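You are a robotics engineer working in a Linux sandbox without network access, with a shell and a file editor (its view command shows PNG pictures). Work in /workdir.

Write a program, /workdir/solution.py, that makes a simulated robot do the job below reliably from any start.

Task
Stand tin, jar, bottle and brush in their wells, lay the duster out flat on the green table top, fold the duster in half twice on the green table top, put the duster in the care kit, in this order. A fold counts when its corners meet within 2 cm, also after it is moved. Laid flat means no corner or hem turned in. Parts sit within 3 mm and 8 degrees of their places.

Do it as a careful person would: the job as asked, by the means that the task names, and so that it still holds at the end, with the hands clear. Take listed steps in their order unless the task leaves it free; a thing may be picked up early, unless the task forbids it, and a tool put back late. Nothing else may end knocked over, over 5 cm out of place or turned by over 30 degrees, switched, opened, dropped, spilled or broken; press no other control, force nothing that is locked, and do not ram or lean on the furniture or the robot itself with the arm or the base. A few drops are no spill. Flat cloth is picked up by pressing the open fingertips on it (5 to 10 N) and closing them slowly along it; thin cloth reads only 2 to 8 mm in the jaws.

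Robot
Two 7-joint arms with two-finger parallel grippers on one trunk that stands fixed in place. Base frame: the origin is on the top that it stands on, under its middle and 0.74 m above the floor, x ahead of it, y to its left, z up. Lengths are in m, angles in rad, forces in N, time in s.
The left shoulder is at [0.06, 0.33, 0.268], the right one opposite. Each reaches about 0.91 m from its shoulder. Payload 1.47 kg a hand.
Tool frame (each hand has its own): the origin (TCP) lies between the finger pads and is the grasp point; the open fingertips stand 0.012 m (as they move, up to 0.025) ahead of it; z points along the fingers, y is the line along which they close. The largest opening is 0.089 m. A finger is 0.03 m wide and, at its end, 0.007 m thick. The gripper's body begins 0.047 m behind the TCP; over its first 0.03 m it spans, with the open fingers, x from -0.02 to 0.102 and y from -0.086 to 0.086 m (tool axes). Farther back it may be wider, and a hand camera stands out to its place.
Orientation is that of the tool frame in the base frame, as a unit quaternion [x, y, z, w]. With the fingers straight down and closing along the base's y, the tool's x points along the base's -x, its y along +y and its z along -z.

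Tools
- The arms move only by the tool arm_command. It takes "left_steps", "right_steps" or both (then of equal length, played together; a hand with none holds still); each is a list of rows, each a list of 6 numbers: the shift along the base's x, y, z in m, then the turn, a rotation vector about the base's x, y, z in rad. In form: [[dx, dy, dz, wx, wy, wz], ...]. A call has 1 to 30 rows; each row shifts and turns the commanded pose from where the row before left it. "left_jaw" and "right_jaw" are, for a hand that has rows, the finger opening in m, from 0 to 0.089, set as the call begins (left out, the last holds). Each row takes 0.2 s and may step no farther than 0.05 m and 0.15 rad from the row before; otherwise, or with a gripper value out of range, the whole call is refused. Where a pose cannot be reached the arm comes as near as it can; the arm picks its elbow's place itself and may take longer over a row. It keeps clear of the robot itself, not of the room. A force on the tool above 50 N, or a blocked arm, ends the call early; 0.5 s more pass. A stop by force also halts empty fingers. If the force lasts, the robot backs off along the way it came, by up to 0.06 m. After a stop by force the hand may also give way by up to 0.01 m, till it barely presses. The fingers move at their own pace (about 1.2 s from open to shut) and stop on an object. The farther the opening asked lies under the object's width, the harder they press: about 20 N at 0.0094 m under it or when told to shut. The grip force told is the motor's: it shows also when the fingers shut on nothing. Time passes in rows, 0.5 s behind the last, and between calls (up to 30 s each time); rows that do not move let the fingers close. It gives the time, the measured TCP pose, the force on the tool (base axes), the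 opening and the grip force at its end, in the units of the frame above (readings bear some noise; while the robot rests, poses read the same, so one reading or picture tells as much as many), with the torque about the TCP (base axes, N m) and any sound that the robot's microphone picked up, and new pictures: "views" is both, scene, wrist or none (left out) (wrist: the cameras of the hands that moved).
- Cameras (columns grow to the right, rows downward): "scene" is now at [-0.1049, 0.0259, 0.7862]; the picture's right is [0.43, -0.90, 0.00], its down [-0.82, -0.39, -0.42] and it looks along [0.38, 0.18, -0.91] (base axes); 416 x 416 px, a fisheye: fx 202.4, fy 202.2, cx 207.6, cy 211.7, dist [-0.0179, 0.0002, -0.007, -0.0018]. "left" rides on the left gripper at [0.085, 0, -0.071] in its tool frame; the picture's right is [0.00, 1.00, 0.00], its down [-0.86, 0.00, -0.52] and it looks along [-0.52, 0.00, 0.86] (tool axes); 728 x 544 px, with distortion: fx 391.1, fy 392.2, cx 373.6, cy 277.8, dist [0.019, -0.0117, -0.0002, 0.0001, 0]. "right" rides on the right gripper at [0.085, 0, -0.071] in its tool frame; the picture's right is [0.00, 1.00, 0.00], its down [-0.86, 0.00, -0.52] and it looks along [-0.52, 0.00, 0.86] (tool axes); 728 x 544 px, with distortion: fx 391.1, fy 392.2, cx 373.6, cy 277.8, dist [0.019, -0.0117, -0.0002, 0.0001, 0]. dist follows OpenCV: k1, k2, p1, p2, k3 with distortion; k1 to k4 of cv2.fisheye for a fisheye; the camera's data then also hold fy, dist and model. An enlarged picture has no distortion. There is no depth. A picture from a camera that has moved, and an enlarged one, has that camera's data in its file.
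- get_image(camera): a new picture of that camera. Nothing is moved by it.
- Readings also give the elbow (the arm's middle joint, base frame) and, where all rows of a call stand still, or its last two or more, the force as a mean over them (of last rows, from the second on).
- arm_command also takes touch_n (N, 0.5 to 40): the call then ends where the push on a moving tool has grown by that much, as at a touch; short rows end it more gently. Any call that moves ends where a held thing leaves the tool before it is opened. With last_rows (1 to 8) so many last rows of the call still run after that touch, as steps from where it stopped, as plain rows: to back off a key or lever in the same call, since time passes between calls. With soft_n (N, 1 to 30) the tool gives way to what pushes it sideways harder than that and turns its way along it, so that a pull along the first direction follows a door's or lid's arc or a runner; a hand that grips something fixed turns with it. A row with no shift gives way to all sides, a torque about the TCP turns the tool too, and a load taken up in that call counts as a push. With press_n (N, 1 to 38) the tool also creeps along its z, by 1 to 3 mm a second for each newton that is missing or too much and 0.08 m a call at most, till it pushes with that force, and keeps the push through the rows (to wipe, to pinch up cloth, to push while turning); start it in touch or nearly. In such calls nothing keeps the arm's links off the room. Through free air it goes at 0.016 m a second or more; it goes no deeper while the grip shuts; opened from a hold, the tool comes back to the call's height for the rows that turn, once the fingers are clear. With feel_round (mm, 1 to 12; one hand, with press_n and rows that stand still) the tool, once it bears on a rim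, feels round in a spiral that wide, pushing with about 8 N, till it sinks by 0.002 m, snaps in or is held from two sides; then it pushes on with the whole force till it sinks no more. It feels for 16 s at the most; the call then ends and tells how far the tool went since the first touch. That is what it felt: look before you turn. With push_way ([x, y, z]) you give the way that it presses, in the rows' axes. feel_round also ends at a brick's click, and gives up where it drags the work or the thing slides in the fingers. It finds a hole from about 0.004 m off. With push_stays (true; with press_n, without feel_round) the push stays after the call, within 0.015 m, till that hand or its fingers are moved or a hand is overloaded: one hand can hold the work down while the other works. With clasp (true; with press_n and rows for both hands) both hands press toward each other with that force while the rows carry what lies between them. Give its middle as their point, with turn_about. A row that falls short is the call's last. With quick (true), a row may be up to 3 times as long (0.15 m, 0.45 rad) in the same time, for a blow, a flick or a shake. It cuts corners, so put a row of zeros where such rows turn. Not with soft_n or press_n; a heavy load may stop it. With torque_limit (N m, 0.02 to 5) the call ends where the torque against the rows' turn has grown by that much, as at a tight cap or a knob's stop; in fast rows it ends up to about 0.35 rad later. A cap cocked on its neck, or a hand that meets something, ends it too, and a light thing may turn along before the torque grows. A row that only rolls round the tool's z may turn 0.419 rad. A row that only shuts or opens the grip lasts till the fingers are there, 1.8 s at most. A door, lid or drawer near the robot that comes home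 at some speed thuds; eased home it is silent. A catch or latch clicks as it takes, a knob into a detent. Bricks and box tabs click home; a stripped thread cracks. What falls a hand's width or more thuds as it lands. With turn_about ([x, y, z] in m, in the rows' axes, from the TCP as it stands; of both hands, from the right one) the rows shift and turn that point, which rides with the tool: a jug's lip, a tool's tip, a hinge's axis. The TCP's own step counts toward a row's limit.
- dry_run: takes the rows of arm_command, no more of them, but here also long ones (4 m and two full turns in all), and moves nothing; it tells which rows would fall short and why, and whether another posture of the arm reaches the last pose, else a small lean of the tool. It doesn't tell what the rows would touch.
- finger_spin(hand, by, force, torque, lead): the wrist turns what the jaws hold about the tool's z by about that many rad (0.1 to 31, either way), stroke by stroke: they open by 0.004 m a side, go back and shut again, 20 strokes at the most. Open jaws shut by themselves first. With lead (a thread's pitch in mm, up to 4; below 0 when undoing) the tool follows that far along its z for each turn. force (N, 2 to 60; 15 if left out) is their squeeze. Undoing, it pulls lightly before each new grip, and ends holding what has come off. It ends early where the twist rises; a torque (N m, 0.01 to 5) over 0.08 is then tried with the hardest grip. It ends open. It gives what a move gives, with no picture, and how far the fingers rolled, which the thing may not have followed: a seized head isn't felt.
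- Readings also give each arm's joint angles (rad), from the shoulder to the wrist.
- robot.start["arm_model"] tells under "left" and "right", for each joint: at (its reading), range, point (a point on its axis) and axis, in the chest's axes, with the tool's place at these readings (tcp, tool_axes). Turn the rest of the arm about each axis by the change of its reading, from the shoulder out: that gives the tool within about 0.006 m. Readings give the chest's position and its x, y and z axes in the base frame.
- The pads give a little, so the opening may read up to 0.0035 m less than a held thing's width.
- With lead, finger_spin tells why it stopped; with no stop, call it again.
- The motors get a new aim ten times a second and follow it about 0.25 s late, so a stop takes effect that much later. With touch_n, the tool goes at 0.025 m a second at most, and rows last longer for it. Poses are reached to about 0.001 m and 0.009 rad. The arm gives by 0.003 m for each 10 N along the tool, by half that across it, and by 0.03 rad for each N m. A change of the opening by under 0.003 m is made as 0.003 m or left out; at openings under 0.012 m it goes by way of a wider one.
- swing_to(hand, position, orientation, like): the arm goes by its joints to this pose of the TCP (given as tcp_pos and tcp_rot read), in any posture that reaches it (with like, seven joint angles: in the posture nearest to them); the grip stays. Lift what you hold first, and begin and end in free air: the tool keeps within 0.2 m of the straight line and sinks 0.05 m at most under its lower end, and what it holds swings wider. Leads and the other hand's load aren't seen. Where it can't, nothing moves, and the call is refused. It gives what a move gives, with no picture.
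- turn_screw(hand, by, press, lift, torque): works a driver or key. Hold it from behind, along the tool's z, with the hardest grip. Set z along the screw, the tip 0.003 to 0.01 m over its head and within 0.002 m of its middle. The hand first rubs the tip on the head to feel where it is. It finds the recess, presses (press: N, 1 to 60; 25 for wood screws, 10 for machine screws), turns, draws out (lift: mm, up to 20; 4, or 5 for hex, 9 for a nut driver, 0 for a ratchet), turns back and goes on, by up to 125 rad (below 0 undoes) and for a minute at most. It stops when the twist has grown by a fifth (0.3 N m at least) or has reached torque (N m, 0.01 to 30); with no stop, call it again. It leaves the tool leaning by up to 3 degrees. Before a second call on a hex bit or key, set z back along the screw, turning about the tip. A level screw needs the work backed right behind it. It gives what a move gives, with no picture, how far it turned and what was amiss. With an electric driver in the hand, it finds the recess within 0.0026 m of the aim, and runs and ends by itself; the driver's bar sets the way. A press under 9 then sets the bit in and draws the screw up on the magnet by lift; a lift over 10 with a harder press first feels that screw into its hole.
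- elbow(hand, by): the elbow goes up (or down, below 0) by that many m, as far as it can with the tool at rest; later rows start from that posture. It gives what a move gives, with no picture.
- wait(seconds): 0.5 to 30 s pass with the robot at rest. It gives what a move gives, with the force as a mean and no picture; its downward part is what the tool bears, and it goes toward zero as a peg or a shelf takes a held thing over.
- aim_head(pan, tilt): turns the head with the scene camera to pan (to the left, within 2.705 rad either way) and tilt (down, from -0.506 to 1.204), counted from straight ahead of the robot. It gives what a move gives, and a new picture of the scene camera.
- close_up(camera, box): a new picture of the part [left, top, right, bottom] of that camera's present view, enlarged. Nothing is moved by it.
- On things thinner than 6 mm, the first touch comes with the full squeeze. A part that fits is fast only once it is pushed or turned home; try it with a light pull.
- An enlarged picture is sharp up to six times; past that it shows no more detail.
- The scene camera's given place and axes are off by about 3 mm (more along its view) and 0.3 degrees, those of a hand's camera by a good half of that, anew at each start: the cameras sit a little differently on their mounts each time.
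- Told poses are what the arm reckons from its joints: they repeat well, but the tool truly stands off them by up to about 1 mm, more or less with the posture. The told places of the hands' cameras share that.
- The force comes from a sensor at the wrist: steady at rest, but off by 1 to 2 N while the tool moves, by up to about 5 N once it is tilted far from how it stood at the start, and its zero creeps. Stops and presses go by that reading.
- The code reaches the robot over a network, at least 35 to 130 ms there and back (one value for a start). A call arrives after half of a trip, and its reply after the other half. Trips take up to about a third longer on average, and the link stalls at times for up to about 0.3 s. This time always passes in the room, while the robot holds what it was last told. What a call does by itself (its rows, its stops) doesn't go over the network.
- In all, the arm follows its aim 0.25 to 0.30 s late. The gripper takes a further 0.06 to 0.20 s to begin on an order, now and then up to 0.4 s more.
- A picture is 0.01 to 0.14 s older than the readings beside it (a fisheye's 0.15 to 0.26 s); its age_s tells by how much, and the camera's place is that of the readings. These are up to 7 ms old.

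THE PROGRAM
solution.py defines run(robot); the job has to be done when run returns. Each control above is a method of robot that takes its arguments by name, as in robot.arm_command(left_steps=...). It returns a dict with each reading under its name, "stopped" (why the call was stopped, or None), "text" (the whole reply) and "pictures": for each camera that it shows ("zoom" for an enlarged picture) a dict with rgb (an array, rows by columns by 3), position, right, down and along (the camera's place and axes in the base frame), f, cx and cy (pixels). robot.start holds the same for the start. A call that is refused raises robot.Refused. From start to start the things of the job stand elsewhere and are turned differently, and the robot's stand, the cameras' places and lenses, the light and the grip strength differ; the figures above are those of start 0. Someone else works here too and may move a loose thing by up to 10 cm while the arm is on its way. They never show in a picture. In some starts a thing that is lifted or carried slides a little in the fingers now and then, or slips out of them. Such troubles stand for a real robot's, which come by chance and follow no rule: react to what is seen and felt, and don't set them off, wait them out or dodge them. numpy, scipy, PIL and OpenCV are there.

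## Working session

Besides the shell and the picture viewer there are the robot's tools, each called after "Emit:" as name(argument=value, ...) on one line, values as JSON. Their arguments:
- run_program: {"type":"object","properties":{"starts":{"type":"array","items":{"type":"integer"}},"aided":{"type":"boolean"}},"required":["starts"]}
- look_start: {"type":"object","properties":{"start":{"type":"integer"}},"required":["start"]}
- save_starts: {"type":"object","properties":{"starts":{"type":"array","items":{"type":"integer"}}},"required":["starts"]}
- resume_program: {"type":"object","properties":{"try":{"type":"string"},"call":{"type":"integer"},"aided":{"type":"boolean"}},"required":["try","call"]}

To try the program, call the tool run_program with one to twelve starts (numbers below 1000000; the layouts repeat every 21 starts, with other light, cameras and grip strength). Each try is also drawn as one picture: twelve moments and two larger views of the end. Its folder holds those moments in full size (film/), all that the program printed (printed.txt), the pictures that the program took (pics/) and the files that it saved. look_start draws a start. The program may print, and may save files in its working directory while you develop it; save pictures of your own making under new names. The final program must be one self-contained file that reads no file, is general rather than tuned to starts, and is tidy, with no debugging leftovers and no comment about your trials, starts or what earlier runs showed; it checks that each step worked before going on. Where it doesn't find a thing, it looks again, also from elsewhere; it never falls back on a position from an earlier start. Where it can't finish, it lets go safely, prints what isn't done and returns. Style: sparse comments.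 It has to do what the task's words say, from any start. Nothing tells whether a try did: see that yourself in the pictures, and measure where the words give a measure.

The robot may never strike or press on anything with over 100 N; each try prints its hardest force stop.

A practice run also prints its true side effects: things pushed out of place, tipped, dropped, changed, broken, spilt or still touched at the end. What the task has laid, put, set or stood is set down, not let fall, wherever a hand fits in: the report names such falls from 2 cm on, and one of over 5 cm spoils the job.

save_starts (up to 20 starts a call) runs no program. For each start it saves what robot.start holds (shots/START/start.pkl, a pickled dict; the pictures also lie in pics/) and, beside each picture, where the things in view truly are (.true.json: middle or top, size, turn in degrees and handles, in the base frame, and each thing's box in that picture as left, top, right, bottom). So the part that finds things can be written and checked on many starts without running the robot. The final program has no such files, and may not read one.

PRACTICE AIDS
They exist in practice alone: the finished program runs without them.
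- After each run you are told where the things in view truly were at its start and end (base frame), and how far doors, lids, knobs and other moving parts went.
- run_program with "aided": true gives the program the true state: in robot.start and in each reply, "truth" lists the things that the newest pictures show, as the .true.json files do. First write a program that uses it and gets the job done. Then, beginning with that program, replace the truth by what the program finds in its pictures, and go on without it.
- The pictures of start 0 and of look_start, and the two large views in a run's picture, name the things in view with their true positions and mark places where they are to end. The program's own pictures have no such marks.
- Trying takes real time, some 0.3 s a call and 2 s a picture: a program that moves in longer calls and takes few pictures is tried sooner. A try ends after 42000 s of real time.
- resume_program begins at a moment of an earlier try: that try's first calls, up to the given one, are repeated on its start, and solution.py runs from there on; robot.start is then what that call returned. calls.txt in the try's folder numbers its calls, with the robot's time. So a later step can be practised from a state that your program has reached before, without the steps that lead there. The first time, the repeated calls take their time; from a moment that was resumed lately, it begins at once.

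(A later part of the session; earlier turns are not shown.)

```bash
cd /workdir && ls && wc -l src/*.py && cat dev/y3.py && cat dev/watch.py
```

```text
dev
pics
runs
shots
solution.py
src
start0
viz
  109 src/10_head.py
  142 src/20_arm.py
  270 src/30_rig.py
  173 src/40_view.py
  135 src/45_models.py
  146 src/50_lookout.py
  278 src/60_items.py
  161 src/65_outline.py
  236 src/70_hands.py
  188 src/80_flatten.py
  184 src/85_fold.py
    7 src/90_run.py
 2029 total
import sys; sys.path.insert(0,'/workdir/dev')
import harness,traceback,time; harness.load(globals()); exec(open('/workdir/dev/watch.py').read())
def mm(v): return str(np.round(np.array(v)*1000).astype(int).tolist()).replace(' ','')
def st(g,label,z=True,half=45):
    p=np.mean([tips(g,h) for h in HANDS],0)
    zoom(g,p*[1,1,0.5],half) if z else snap(g,'scene')
    print(label,mm(p),mm(corners(g.robot)))
class SLay(Lay):
    def __init__(s,rig,corners):
        super().__init__(rig,corners); s.end=rig.table[1]-0.07 if s.way>0 else 0.33; s.hang=s.end
    def stop(s,hand,hold,t,z,span,d=np.zeros(2)): return s.pose(hand,hold,1,np.array([s.end+s.way*t,lane(s.rig)])+d,z,span)
    FLIP=((0,0.26),(-0.06,0.22),(-0.175,0.11)); BACK=((-0.14,0.105),(-0.09,0.08),(-0.045,0.04),(-0.029,0.012))
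    def draw(s,hand,hold,span,wipe): return [s.stop(hand,hold,t,z,span) for t,z in s.FLIP+s.BACK]
def fold1(g,o,way,flips=(1,0),mode='unpinch'):
    pair=sorted(sorted(o.corners,key=lambda c:-c.quality)[:4],key=lambda c:-way*c.point[0])[:2]; cs_=dict(zip(HANDS,sorted(pair,key=lambda c:-c.point[1])))
    lay=SLay(g,cs_); C=corners(g.robot)[:,:2]; held=[np.linalg.norm(C-cs_[h].point,axis=1).argmin() for h in HANDS]
    free=[next(j for j in ((k+1)%4,(k-1)%4) if j not in held) for k in held]
    for fl in itertools.product(flips,flips):
        holds={h:Hold(cs_[h],f) for h,f in zip(HANDS,fl)}; E=[lay.errand(h,holds[h]) for h in HANDS]
        if get_ready(g,E): break
    else: print('no way'); return
    print('flips',fl,'held',held,'free',free); take_up(g,E,8); convey(g,*stops_of(E)[3:7]); tighten(g,0.19,SPAN); st(g,'hang')
    S=lambda path,d=np.zeros(2):[{h:lay.stop(h,holds[h],t,z,SPAN,d) for h in HANDS} for t,z in path]
    play(g,*S(lay.FLIP),step=0.02); st(g,'flip'); snap(g,'left','right')
    C=corners(g.robot)[free,:2]; d=C.mean(0)-[lay.end,lane(g)]; print('d',mm(d),'width',mm(C[0]-C[1]))
    play(g,*S(lay.BACK[:3],d),step=0.02); st(g,'back'); snap(g,'left','right')
    play(g,*S(lay.BACK[3:],d),step=0.01); st(g,'down',False)
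    if mode=='unpinch': unpinch(g,{h:lay.out(h)*0.5 for h in HANDS},0.048,5)
    else:
        g.set_jaws({h:0.03 for h in HANDS}); both(g,0.08*UP)
    st(g,'left',False); C=corners(g.robot); print('held-free',mm(C[held]-C[free])); g.cloth=np.array([[lay.end-0.07*way,lane(g)]])
def run(robot):
    robot,g=resumed(robot); g.berth=0.008; g.cloth=np.array([[0.45,0.12]])
    try:
        overlook(g); o=overlook(g); fold1(g,o,1); check(g,'strip')
    except Exception: print('CRASH',traceback.format_exc()[-900:])
# wraps the cloth steps to log what they saw and chose
import pickle, os
harness.quiet(globals())
LOG=[]
def _truth(rig):
    try: return rig.robot.thing('duster')
    except Exception: return None
def _wrap():
    G=globals(); o0=G['overlook']
    def overlook(rig,*a,**k):
        o=o0(rig,*a,**k); t=_truth(rig); cam=[c for c in rig.state['pictures']][0]
        LOG.append(dict(kit=rig.kit,table=rig.table,mask=np.packbits(o.mask),grid=(o.grid[0,0],o.mask.shape),pic=f'rec/{rig.robot.n:03d}_{cam}.png',n=rig.robot.n,rim=o.rim,area=o.area,corners=[(c.point,c.inward,c.quality) for c in o.corners],truth=t,marks=[],note=''))
        print(f'look n={rig.robot.n} area {o.area/SIDE**2:.3f} sides',(sides_of(o.quad())*1000).round().astype(int),t and t['lies_open'],((o.shortfalls()*1000).round(),(o.widths().min(1)*1000).round(),(o.widths().max(1)*1000).round()) if o.area>0.9*SIDE**2 else ''); save(); return o
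    G['overlook']=overlook
    p0=G['pinch']
    def pinch(rig,slides,force,*a,**k):
        if LOG: LOG[-1]['marks']+=[(h,tips(rig,h)[:2]) for h in slides]
        r=p0(rig,slides,force,*a,**k); print('pinched n=',rig.robot.n,[rig.opening(h) for h in slides]); note(' '.join(f'{h[0]}{rig.opening(h)*1000:.1f}'+'w'*(rig.state[h+'_finger_force']<12) for h in slides)); return r
    G['pinch']=pinch
    d0=G['spread']
    def spread(rig,*a):
        ok=d0(rig,*a)
        if not ok: note('x')
        return ok
    G['spread']=spread
    t0=G['tighten']
    def tighten(rig,*a):
        s=t0(rig,*a); note(f's{s*1000:.0f}'); return s
    G['tighten']=tighten
_p=print
def print(*a):
    _p(*a)
    if a[0]=='lay': note(('F' if a[1]>0 else 'N')+('=' if a[1]==a[2] else 'f')+a[4])
    elif a[0]=='span': note('W'*bool(a[2])+'!'*(min(v[0] for v in a[3])<0.0004))
    elif isinstance(a[0],Retry): note('['+str(a[0])[4:16]+']')
def note(s):
    if LOG: LOG[-1]['note']+=' '+s; save()
def save(): pickle.dump(LOG,open('log.pkl','wb'))
_wrap()
def start(robot):
    robot=harness.Spy(robot); g=Lookout(robot); return robot,g
def resumed(robot):
    """A rig for a resumed try, with the items in their wells."""
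    import json
    robot,g=start(robot); robot.tag='cloth'; i=int(os.getcwd().split('start')[-1])%21
    f=pickle.load(open(f'/workdir/shots/{i}/start.pkl','rb')); st=g.state; g.state=f; g.find_table(); g.state=st
    T=json.load(open(f'/workdir/shots/{i}/pics/000_scene.true.json')); T=T if isinstance(T,list) else T.get('things',T)
    k=[t for t in T if t['name']=='care kit' and 'centre' in t][0]; g.kit=np.r_[k['centre'][:2],np.radians(k['yaw'])]
    for it in ITEMS: g.filled.add(it.name); g.note(it,upright(placed(it.well,g.kit),g.kit[2],WELL_FLOOR))
    return robot,g
def snap(g,*cams):
    keep=g.state.get('pictures')
    for c in cams: g.call('get_image',camera=c)
    g.state['pictures']=keep
def zoom(g,pt,half=45):
    v=g.look('scene'); u=v.project(np.array(pt)); g.call('close_up',camera='scene',box=[int(u[0]-half),int(u[1]-half),int(u[0]+half),int(u[1]+half)])
def corners(robot): return np.array(robot.thing('duster')['own_corners'])
def true_pair(o,robot,which):
    C=corners(robot)[:,:2]; k=np.argsort(C[:,0]); k=k[:2] if which=='near' else k[2:] if which=='far' else which
    return [min(o.corners,key=lambda c:norm(c.point-C[i])) for i in k]
def meet(robot):
    C=corners(robot); d=cdist(C,C)*1000
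    pairs=min(([d[0,1],d[2,3]],[d[0,3],d[1,2]]),key=max)
    return f'pairs {np.round(pairs).astype(int).tolist()} all {d.max():.0f} top {robot.thing("duster")["top_z"]}'
def check(g,label,h=0.36):
    o=measure(g,h); r=cv2.minAreaRect(o.rim.astype(np.float32))[1]; m=meet(g.robot)
    print(label,'n=',g.robot.n,m,'box',np.round(np.array(r)*1000)); note(m[6:].split(' top')[0].replace(' ','')); return o
def stage(g,label,hands):
    snap(g,'scene'); p=np.mean([tips(g,h) for h in hands],0)
    print(label,np.round(p*1000).astype(int).tolist(),str(np.round((corners(g.robot)-at(p,0))*1000).astype(int).tolist()).replace(' ',''),(sides_of(corners(g.robot))*1000).round(),[round(float(g.aims[h][1][2,0]),2) for h in hands])
def stepwise():
    def hang_and_lay(rig,errands,outline,way,force,reach):
        if not errands or not get_ready(rig,errands): return False
        stage(rig,'over',HANDS); take_up(rig,errands,force,tries=2); stage(rig,'pinch',HANDS); S=stops_of(errands)
        play(rig,*S[3:-5],step=0.02); stage(rig,'hang',HANDS)
        play(rig,*S[-5:-1],step=0.02)
        rig.cloth=np.mean([tips(rig,h)[:2] for h in HANDS],0)[None]-0.055*way; tip_over(rig,way,reach); return True
    globals()['hang_and_lay']=hang_and_lay
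def rel(g,label,pic=False,half=40):
    p=np.mean([tips(g,h) for h in HANDS],0)
    if pic: zoom(g,p*[1,1,0.5]+[-0.02,0,0],half)
    else: snap(g,'scene')
    print(label,np.round(p*1000).astype(int).tolist(),str(np.round((corners(g.robot)-at(p,0))*1000).astype(int).tolist()).replace(' ',''))
def both(g,d,step=0.02,**k):
    play(g,{h:(g.aims[h][0]+d,g.aims[h][1]) for h in HANDS},step=step,**k)
def wzoom(g,hand,pt,half=0.03):
    v=g.look(hand); u=v.project(np.array(pt)); h=half*v.focal[0]/norm(pt-v.eye)
    g.call('close_up',camera=hand,box=[int(max(0,u[0]-h)),int(max(0,u[1]-h)),int(min(727,u[0]+h)),int(min(543,u[1]+h))])
def cs(g,label):
    snap(g,'scene'); C=corners(g.robot); print(label,str(np.round(C*1000).astype(int).tolist()).replace(' ',''),(sides_of(C)*1000).round())
def pair_stops(g,way,path):
    """rigid pair from where it is: (centre xy, z, roll)"""
    mid=np.mean([tips(g,h) for h in HANDS],0); base=g.__dict__.setdefault('base',None) or {h:(g.aims[h][0]-mid,g.aims[h][1]) for h in HANDS}; g.base=base
    S=[]
    for xy,z,roll in path:
        T=turned(at(roll*perp(way),0.0)); S.append({h:(at(np.array(xy),z)+T@base[h][0],T@base[h][1]) for h in HANDS})
    return S
def withdraw(g,jaw=0.02):
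    g.glide({h:[(g.aims[h][0]-d*g.aims[h][1][:,2]+z*UP,g.aims[h][1]) for d,z in ((0,0),(0,0),(0.01,0),(0.02,0),(0.035,0),(0.06,0.01),(0.08,0.03))] for h in HANDS},{h:jaw for h in HANDS})
def wipe_in(g,y,roll=0.55,top=0.17):
    X=g.table[1]; way=np.array([-1.,0]); g.base=None
    S=pair_stops(g,way,[((X+0.015,y),top,roll),((X+0.01,y),0.06,roll),((X-0.05,y),0.03,roll),((X-0.17,y),0.016,roll),((X-0.19,y),0.012,roll)])
    play(g,*S[:2],step=0.02); rel(g,'beyond'); play(g,*S[2:],step=0.02); rel(g,'landed'); withdraw(g); g.cloth=np.array([[X-0.13,y]])
```

```bash
cd /workdir && cat src/65_outline.py src/70_hands.py
```

```text
# ---------------------------------------------------------------- the duster's outline

SIDE, CELL = 0.289, 0.0015


class Corner:
    """A convex bend of the outline. Its quality tells how much it looks like one of the cloth's own corners."""

    def __init__(self, rim, index):
        def legs(near, far):
            steps = np.arange(int(near / CELL), int(far / CELL))
            return [rim[(index + sign * steps) % len(rim)] for sign in (1, -1)]

        self.index, self.point = index, rim[index]
        near, far = ([unit(leg.mean(0) - self.point) for leg in legs(*span)] for span in ((0.008, 0.02), (0.03, 0.055)))
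        self.angle, tip = (np.arccos(np.clip(a @ b, -1, 1)) for a, b in (far, near))
        self.inward = unit(perp(far[0] - far[1]))
        bent = max(abs(cross2(a, b)) for a, b in zip(near, far))
        square = np.interp(np.degrees(self.angle), [25, 60, 80, 98, 125, 160], [0.55, 0.6, 1.0, 1.0, 0.35, 0.1])
        self.quality = square * np.interp(tip - self.angle, [0.15, 0.7], [1.0, 0.7]) * np.interp(bent, [0.15, 0.5], [1.0, 0.8])


class Outline:
    def __init__(self, grid, mask):
        self.grid, self.mask, self.points = grid, mask, grid[mask]
        self.area, self.centre = mask.sum() * CELL ** 2, grid[mask].mean(0)
        self.depth = ndimage.distance_transform_edt(mask) * CELL
        rim = max(cv2.findContours(mask.astype(np.uint8), cv2.RETR_EXTERNAL, cv2.CHAIN_APPROX_NONE)[0], key=len)[:, 0]
        rim = ndimage.gaussian_filter1d(grid[rim[:, 1], rim[:, 0]], 0.8, axis=0, mode="wrap")
        rim = rim if cross2(rim, np.roll(rim, -1, 0)).sum() > 0 else rim[::-1]
        run = np.r_[0, np.linalg.norm(np.diff(rim, axis=0), axis=1).cumsum()]
        self.rim = rim = np.stack([np.interp(np.arange(0, run[-1], CELL), run, v) for v in rim.T], -1)
        bend = sum(np.arctan2(cross2(a, b), (a * b).sum(1))
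                   for a, b in ((rim - np.roll(rim, k, 0), np.roll(rim, -k, 0) - rim) for k in (6, 20))) / 2
        peaks = np.flatnonzero((bend == ndimage.maximum_filter1d(bend, 41, mode="wrap")) & (bend > 0.4))
        self.corners = [Corner(rim, index) for index in peaks]

    def inside(self, points):
        """How deep in the outline the points lie."""
        where = (np.asarray(points) - self.grid[0, 0]) / CELL
        return ndimage.map_coordinates(self.depth, np.moveaxis(np.atleast_2d(where), -1, 0), order=1)

    def waviness(self, a, b):
        """How far the rim between two corners strays from a straight line."""
        rim, count = np.roll(self.rim, -a.index, 0), (b.index - a.index) % len(self.rim)
        return min(np.abs(cross2(part - a.point, unit(b.point - a.point))).max() for part in (rim[:count + 1], rim[count:]))

    def chord(self, a, b):
        """The ends of the outline's chord on the line through two points."""
        points = a + np.arange(-0.2, 0.5, 0.001)[:, None] * unit(b - a)
        inside = self.inside(points) > CELL / 2
        return points[inside][[0, -1]] if inside.any() else np.array([a, a])

    def quad(self):
        """The four points of the rim that reach farthest toward the corners of its box, counterclockwise."""
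        yaw = np.radians(cv2.minAreaRect(self.rim.astype(np.float32))[2])
        return np.array([self.rim[(self.rim @ heading(yaw + (k + 0.5) * np.pi / 2)).argmax()] for k in range(4)])

    def size(self):
        """The sides of its box, the shorter first."""
        return np.sort(cv2.minAreaRect(self.rim.astype(np.float32))[1])

    def frame(self):
        """The points where the hems, drawn on straight, would meet."""
        quad, found = self.quad(), []
        for k, point in enumerate(quad):
            normals, offsets = [], []
            for step in (1, -1):
                along, way = unit(quad[(k + step) % 4] - point), self.rim - point
                hem = self.rim[(np.abs(way @ along - 0.075) < 0.045) & (np.abs(way @ perp(along)) < 0.03)]
                normals.append(np.linalg.svd(hem - hem.mean(0), full_matrices=False)[2][1] if len(hem) > 20 else perp(along))
                offsets.append(normals[-1] @ (hem.mean(0) if len(hem) > 20 else point))
            found.append(np.linalg.lstsq(normals, offsets, rcond=None)[0])
        return np.array(found)

    def shortfalls(self):
        """How far the rim stays behind each of those points."""
        frame = self.frame()
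        outs = unit(frame - self.centre)
        return (frame * outs).sum(1) - (self.rim @ outs.T).max(0)

    def widths(self):
        """From hem to hem, at several places along each pair of hems."""
        a, b, c, d = self.frame()
        return np.array([[norm(np.diff(self.chord(p + t * (q - p), s + t * (r - s)), axis=0)) for t in np.linspace(0.1, 0.9, 8)]
                         for p, q, r, s in ((a, b, c, d), (b, c, d, a))])


def sides_of(quad):
    return np.linalg.norm(np.roll(quad, -1, 0) - quad, axis=1)


def cloth_in(view, points, kit):
    """How far the points show cloth, with the pale sheen on its folds, and how far they are in sight."""
    (orange, seen), warm = view.sample("orange", points), view.sample("warm", points)[0]
    sheen = ndimage.binary_dilation(orange > 0.5, iterations=3) & ~box(KIT_HALF)(local(points, kit))
    return np.where(sheen, warm, orange), seen


def outline_in(views, grid, kit):
    """The cloth's outline from these views, or None, and the points of it that border on what is not in sight."""
    hits, seen = np.zeros((2,) + grid.shape[:2], np.float32)
    for view in views:
        more, shown = cloth_in(view, at(grid, 0.003 + TRAY_FLOOR * box(KIT_HALF)(local(grid, kit))), kit)
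        hits, seen = np.where((shown > 0.99) & (seen <= 0.99), more, hits), np.maximum(seen, shown)
    labels, count = ndimage.label(ndimage.binary_opening(hits > 0.5, iterations=1))
    if not count:
        return None, []
    mask = ndimage.binary_fill_holes(labels == 1 + np.bincount(labels.ravel())[1:].argmax())
    if mask.sum() * CELL ** 2 < 0.002:
        return None, []
    return Outline(grid, mask), grid[ndimage.binary_dilation(mask, iterations=3) & ~mask & (seen < 0.99)]


def view_from_above(rig, spot, height):
    """A picture with the spot in the gap between the fingers."""
    for hand, yaw in itertools.product(HANDS, (0.0, -0.4, 0.4, -0.8)):
        R = down(yaw, 0.42)
        p = at(spot, height) - R @ LENS
        if rig.park(other(hand)) and rig.travel(hand, p, R, 0.089):
            return rig.look(hand)
    return rig.outlook("left", *PARKED["left"])


def overlook(rig, height=0.46):
    """The duster's whole outline as it lies now."""
    x0, x1, y0, y1 = rig.table + [0, 0.08, 0, 0]
    y0 = min(y0, rig.kit[1] - 0.2)
    grid = plan_grid([(x0 + x1) / 2, (y0 + y1) / 2], [(x1 - x0) / 2, (y1 - y0) / 2], CELL)
    spot = rig.cloth.mean(0) if len(rig.cloth) else np.array([0.35, 0.15])
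    views, outline = [], None
    for elsewhere in ([0.35, 0.15], [0.35, -0.15], [0.25, 0.25], [0.45, 0.0]):
        views.append(view_from_above(rig, np.clip(spot, [0.3, -0.32], [0.5, 0.25]), height))
        rig.extend_table(views[-1])
        rig.fit_kit(views[-1])
        outline, cut = outline_in(views, grid, rig.kit)
        if outline and len(cut) < 20:
            break
        spot, height = (np.array(elsewhere), 0.46) if outline is None else ((cut.mean(0) + outline.centre) / 2, height)
    if outline is None or len(cut) > 150:
        raise Retry("the duster is not in sight")
    rig.cloth = outline.points[::40]
    return outline


def measure(rig, height):
    """The outline as seen from straight above its middle."""
    before, outline = rig.cloth.mean(0) if len(rig.cloth) else np.zeros(2), overlook(rig, height)
    return outline if norm(outline.centre - before) < 0.025 else overlook(rig, height)


def check_unmoved(rig, hands, outline):
    """From the waiting hands' cameras, see that the cloth under them still has this outline."""
    for hand in hands:
        grid = plan_grid(tips(rig, hand)[:2], 0.08, CELL)
        hits, seen = cloth_in(rig.look(hand), at(grid, 0.004), rig.kit)
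        known, shown = outline.inside(grid) > 0, seen > 0.99
        if (known & (hits > 0.5) & shown).sum() < 0.7 * ((known | (hits > 0.5)) & shown).sum():
            raise Retry("the duster has moved")


# ---------------------------------------------------------------- handling cloth

NOBODY = np.zeros((0, 4))


def tip_pose(point, R, opening=0.0):
    """The tool pose with the fingertips over a point and their lowest corner at its height."""
    return point + 0.015 * abs(R[2, 0]) * UP - tip_length(opening) * R[:, 2], R


def follows(rig, hand, q, poses, jaw):
    """Whether one arm can go down with open fingers to the third of these poses, and on with shut ones."""
    postures = rig.trace(hand, q, line(*poses[:3]), jaw, NOBODY) and rig.trace(hand, q, line(*poses), 0.01, NOBODY)
    return bool(postures) and (hand == "right" or all(abs(q[1]) > 0.25 and q[3] < 2.84 for q in postures))


class Errand:
    """One hand's poses for a move on the cloth: over it, just above it, and on with shut fingers."""

    def __init__(self, rig, hand, poses, jaw, paired=False):
        aside = [0, -0.12 * (paired and hand == "right"), 0]
        self.rig, self.hand, self.jaw = rig, hand, jaw
        self.poses = [(at(poses[0][0] + aside, 0.17), poses[0][1])] + poses

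    def suits(self, q):
        return follows(self.rig, self.hand, q, self.poses, self.jaw)

    def postures(self):
        found = self.rig.postures(self.hand, *self.poses[0], self.jaw, NOBODY)
        return list(itertools.islice(filter(self.suits, found), 3))


def stops_of(errands):
    return [dict(zip((errand.hand for errand in errands), poses)) for poses in zip(*(errand.poses for errand in errands))]


def agree(rig, errands, postures):
    stops, jaw = stops_of(errands), max(errand.jaw for errand in errands)
    return all(rig.trace_both(together(*part), postures, opening, strict=True)
               for part, opening in ((stops[:3], jaw), (stops, 0.01)))


def rehearse(rig, errands):
    """Postures from which the hands can play their errands together, or None."""
    if not all(errand.postures for errand in errands):
        return None
    if len(errands) == 1:
        rig.park(other(errands[0].hand))
    choices = itertools.product(*([(errand.hand, q) for q in errand.postures] for errand in errands))
    return next((choice for choice in map(dict, choices) if agree(rig, errands, choice)), None)


def get_ready(rig, errands):
    """Bring the empty hands over the cloth, in postures that suit their errands."""
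    postures = rehearse(rig, errands)
    if postures is None:
        return False
    if len(errands) == 2:
        rig.park("right")
    for errand in errands:
        def suits(q):
            return errand.suits(q) and agree(rig, errands, postures | {errand.hand: q})

        if not rig.travel(errand.hand, *errand.poses[0], errand.jaw, suits):
            return False
        postures[errand.hand] = rig.joints(errand.hand)
    play(rig, stops_of(errands)[1], jaws={errand.hand: errand.jaw for errand in errands})
    return True


def can_play(rig, *stops):
    return rig.trace_both(together({hand: rig.aims[hand] for hand in stops[0]}, *stops), give=0.01) is not None


def play(rig, *stops, step=0.04, jaws=None, **options):
    if not can_play(rig, *stops):
        raise Retry("the arms cannot make that move")
    paths = together({hand: rig.aims[hand] for hand in stops[0]}, *stops, step=step)
    reply = rig.glide(paths, jaws, **options)
    if not reply["stopped"] and any(norm(rig.pose(hand)[0] - path[-1][0]) > 0.02 for hand, path in paths.items()):
        raise Retry("an arm fell short")
    return reply


def convey(rig, *stops):
    """Play these stops; where one hand loses the cloth, the other takes it on."""
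    for _ in range(3):
        if not play(rig, *stops, step=0.03)["stopped"]:
            return
        if not any(holding(rig, hand) for hand in stops[0]):
            break
        nearest = np.argmin([sum(norm(p - rig.aims[hand][0]) for hand, (p, _) in stop.items()) for stop in stops])
        stops = stops[min(nearest + 1, len(stops) - 1):]
    raise Retry("the duster slipped from the fingers")


def press(rig, hands, force, **options):
    """Lower the fingers from just above the cloth till they press on it."""
    for _ in range(8):
        before = [rig.pose(hand)[0][2] for hand in hands]
        rig.call("arm_command", **{hand + "_steps": [STILL] * 5 for hand in hands}, press_n=force, push_way=[0, 0, -1], **options)
        if all(z - rig.pose(hand)[0][2] < 0.001 for hand, z in zip(hands, before)):
            return


def descend(rig, stop):
    paths = together({hand: rig.aims[hand] for hand in stop}, stop, step=0.01)
    if rig.glide(paths, touch_n=6)["stopped"] and max(tips(rig, hand)[2] for hand in stop) > 0.024:
        raise Retry("something is under the fingers")


def pinch(rig, hands, force):
    """Gather cloth between the pressing fingers. Only a last close from a narrow gap brings the full squeeze."""
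    press(rig, hands, force)
    gaps = {hand: 0.005 for hand in hands}
    for _ in range(3):
        rig.set_jaws(gaps, 5, press_n=force, push_way=[0, 0, -1])
        rig.set_jaws({hand: 0.0 for hand in gaps}, 4, press_n=force, push_way=[0, 0, -1])
        gaps = {hand: max(0.005, rig.opening(hand) + 0.0035) for hand in gaps if rig.state[hand + "_finger_force"] < 12}
        if not gaps:
            return


def take_up(rig, errands, force, tries=3):
    """Go down and pinch; fingers that come up empty try again from a wider gap."""
    for attempt in range(tries):
        stop, jaws = stops_of(errands)[2], {errand.hand: min(errand.jaw + 0.012 * attempt, 0.089) for errand in errands}
        if attempt:
            rig.glide({hand: [(p + 0.008 * UP, R)] for hand, (p, R) in stop.items()})
            rig.set_jaws(jaws)
        descend(rig, stop)
        pinch(rig, list(stop), force + 1.5 * attempt)
        jammed = [hand for hand in stop if rig.opening(hand) > 0.006]
        if jammed:
            rig.glide({hand: [(rig.aims[hand][0] + z * UP, rig.aims[hand][1]) for z in (0.006, 0.012, 0.012, 0.004)] for hand in jammed})
            weak = [hand for hand in jammed if holding(rig, hand) and rig.state[hand + "_finger_force"] < 12]
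            if weak:
                pinch(rig, weak, 3)
        errands = [errand for errand in errands if not holding(rig, errand.hand)]
        if not errands:
            return
    raise Retry("the duster is not between the fingers")


def unpinch(rig, ways, width, force, pull=None):
    """Undo a pinch: press, and part the fingers while each hand follows its way by half of that. A pull takes up slack."""
    press(rig, list(ways), force)
    for jaw in np.linspace(0, width, 1 + round(width / 0.012))[1:]:
        rows = {hand + "_steps": [STILL, [*(jaw - rig.opening(hand)) / 2 * way, 0, 0, 0, 0], STILL] for hand, way in ways.items()}
        rig.call("arm_command", **rows, **{hand + "_jaw": float(jaw) for hand in ways}, press_n=force, push_way=[0, 0, -1])
    if pull is not None:
        rows = {hand + "_steps": [[*(pull + 0.008 * way) / 5, 0, 0, 0, 0]] * 5 for hand, way in ways.items()}
        rig.call("arm_command", **rows, press_n=4, push_way=[0, 0, -1])
    rig.glide({hand: line(rig.aims[hand], (rig.aims[hand][0] + 0.085 * UP, rig.aims[hand][1]), least=6) for hand in ways})


def tilt_for(rig, hand, point):
    """How far the fingers should lean away from the shoulder, for the arm to reach this point and leave the other room."""
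    tilt = np.interp(rig.arms[hand].reach(point) + 0.3 * max(point[2] - 0.12, 0), [0.17, 0.36, 0.58, 0.85], [-0.65, 0, 0, 0.6])
    return max(tilt, np.interp(point[1] - point[0], [-0.26, -0.19], [0, 0.24])) if hand == "right" and point[1] > 0 else tilt


def pitch_for(rig, hand, point, yaw):
    """As much of that lean as keeps both fingertips at one height."""
    along = np.cos(yaw - rig.arms[hand].bearing(point))
    return np.clip(tilt_for(rig, hand, point) * along / (0.85 * along ** 2 + 0.15), -0.55, 0.55)


def level(rig, hand, point, yaw, opening=0.0):
    return tip_pose(point, down(yaw, pitch_for(rig, hand, point, yaw)), opening)


def leaning(rig, hand, point, yaw):
    axis = -perp(heading(rig.arms[hand].bearing(point)))
    return tip_pose(point, turned(at(tilt_for(rig, hand, point) * axis, 0.0)) @ down(yaw))


def tips(rig, hand):
    p, R = rig.aims[hand]
    return p + tip_length(0.0) * R[:, 2]


def tighten(rig, safe, most):
    """Draw the hands apart to a span that the cloth surely has, then on till it pulls; gives the span."""
    way = unit(at(tips(rig, "left") - tips(rig, "right"), 0.0))

    def span():
        return norm(tips(rig, "left") - tips(rig, "right"))

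    def pull_at(goal):
        stop = {hand: (rig.aims[hand][0] + sign * (goal - span()) / 2 * way, rig.aims[hand][1]) for hand, sign in zip(HANDS, (1, -1))}
        play(rig, stop)
        return (rig.force("right") - rig.force("left")) @ way / 2

    if safe < most - 0.01:
        slack = pull_at(safe - 0.01)
        for goal in np.arange(safe, most, 0.007):
            if pull_at(goal) > slack + 0.9:
                return goal - 0.008
    return most


def holding(rig, hand):
    return 0.0004 < rig.opening(hand) < 0.02


def firm(rig, hand):
    """Whether the fingers squeeze a whole ridge."""
    return 0.0012 < rig.opening(hand) < 0.006 and rig.state[hand + "_finger_force"] > 12


def release(rig):
    """Lower what the fingers may hold, open them and lift them clear."""
    def go(hand, by):
        path = line(rig.aims[hand], (rig.aims[hand][0] + by, rig.aims[hand][1]), step=0.02)
        while path and not rig.trace(hand, rig.joints(hand), path, 0.01):
            path.pop()
        with contextlib.suppress(Retry):
            if path:
                rig.glide({hand: path})

    shut = [hand for hand in HANDS if rig.opening(hand) < 0.025]
    for hand in (hand for hand in shut if holding(rig, hand)):
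        go(hand, np.minimum([rig.table[1] - 0.1, 1, 1] - tips(rig, hand), 0) * (tips(rig, hand)[2] > 0.06))
    for hand in (hand for hand in shut if holding(rig, hand) and tips(rig, hand)[2] > 0.06):
        go(hand, (0.045 - tips(rig, hand)[2]) * UP)
    if shut:
        rig.set_jaws({hand: 0.04 for hand in shut})
    for hand in HANDS:
        if tips(rig, hand)[2] < 0.09:
            go(hand, (0.1 - tips(rig, hand)[2]) * UP)
        with contextlib.suppress(Retry):
            rig.get_clear(hand)
```

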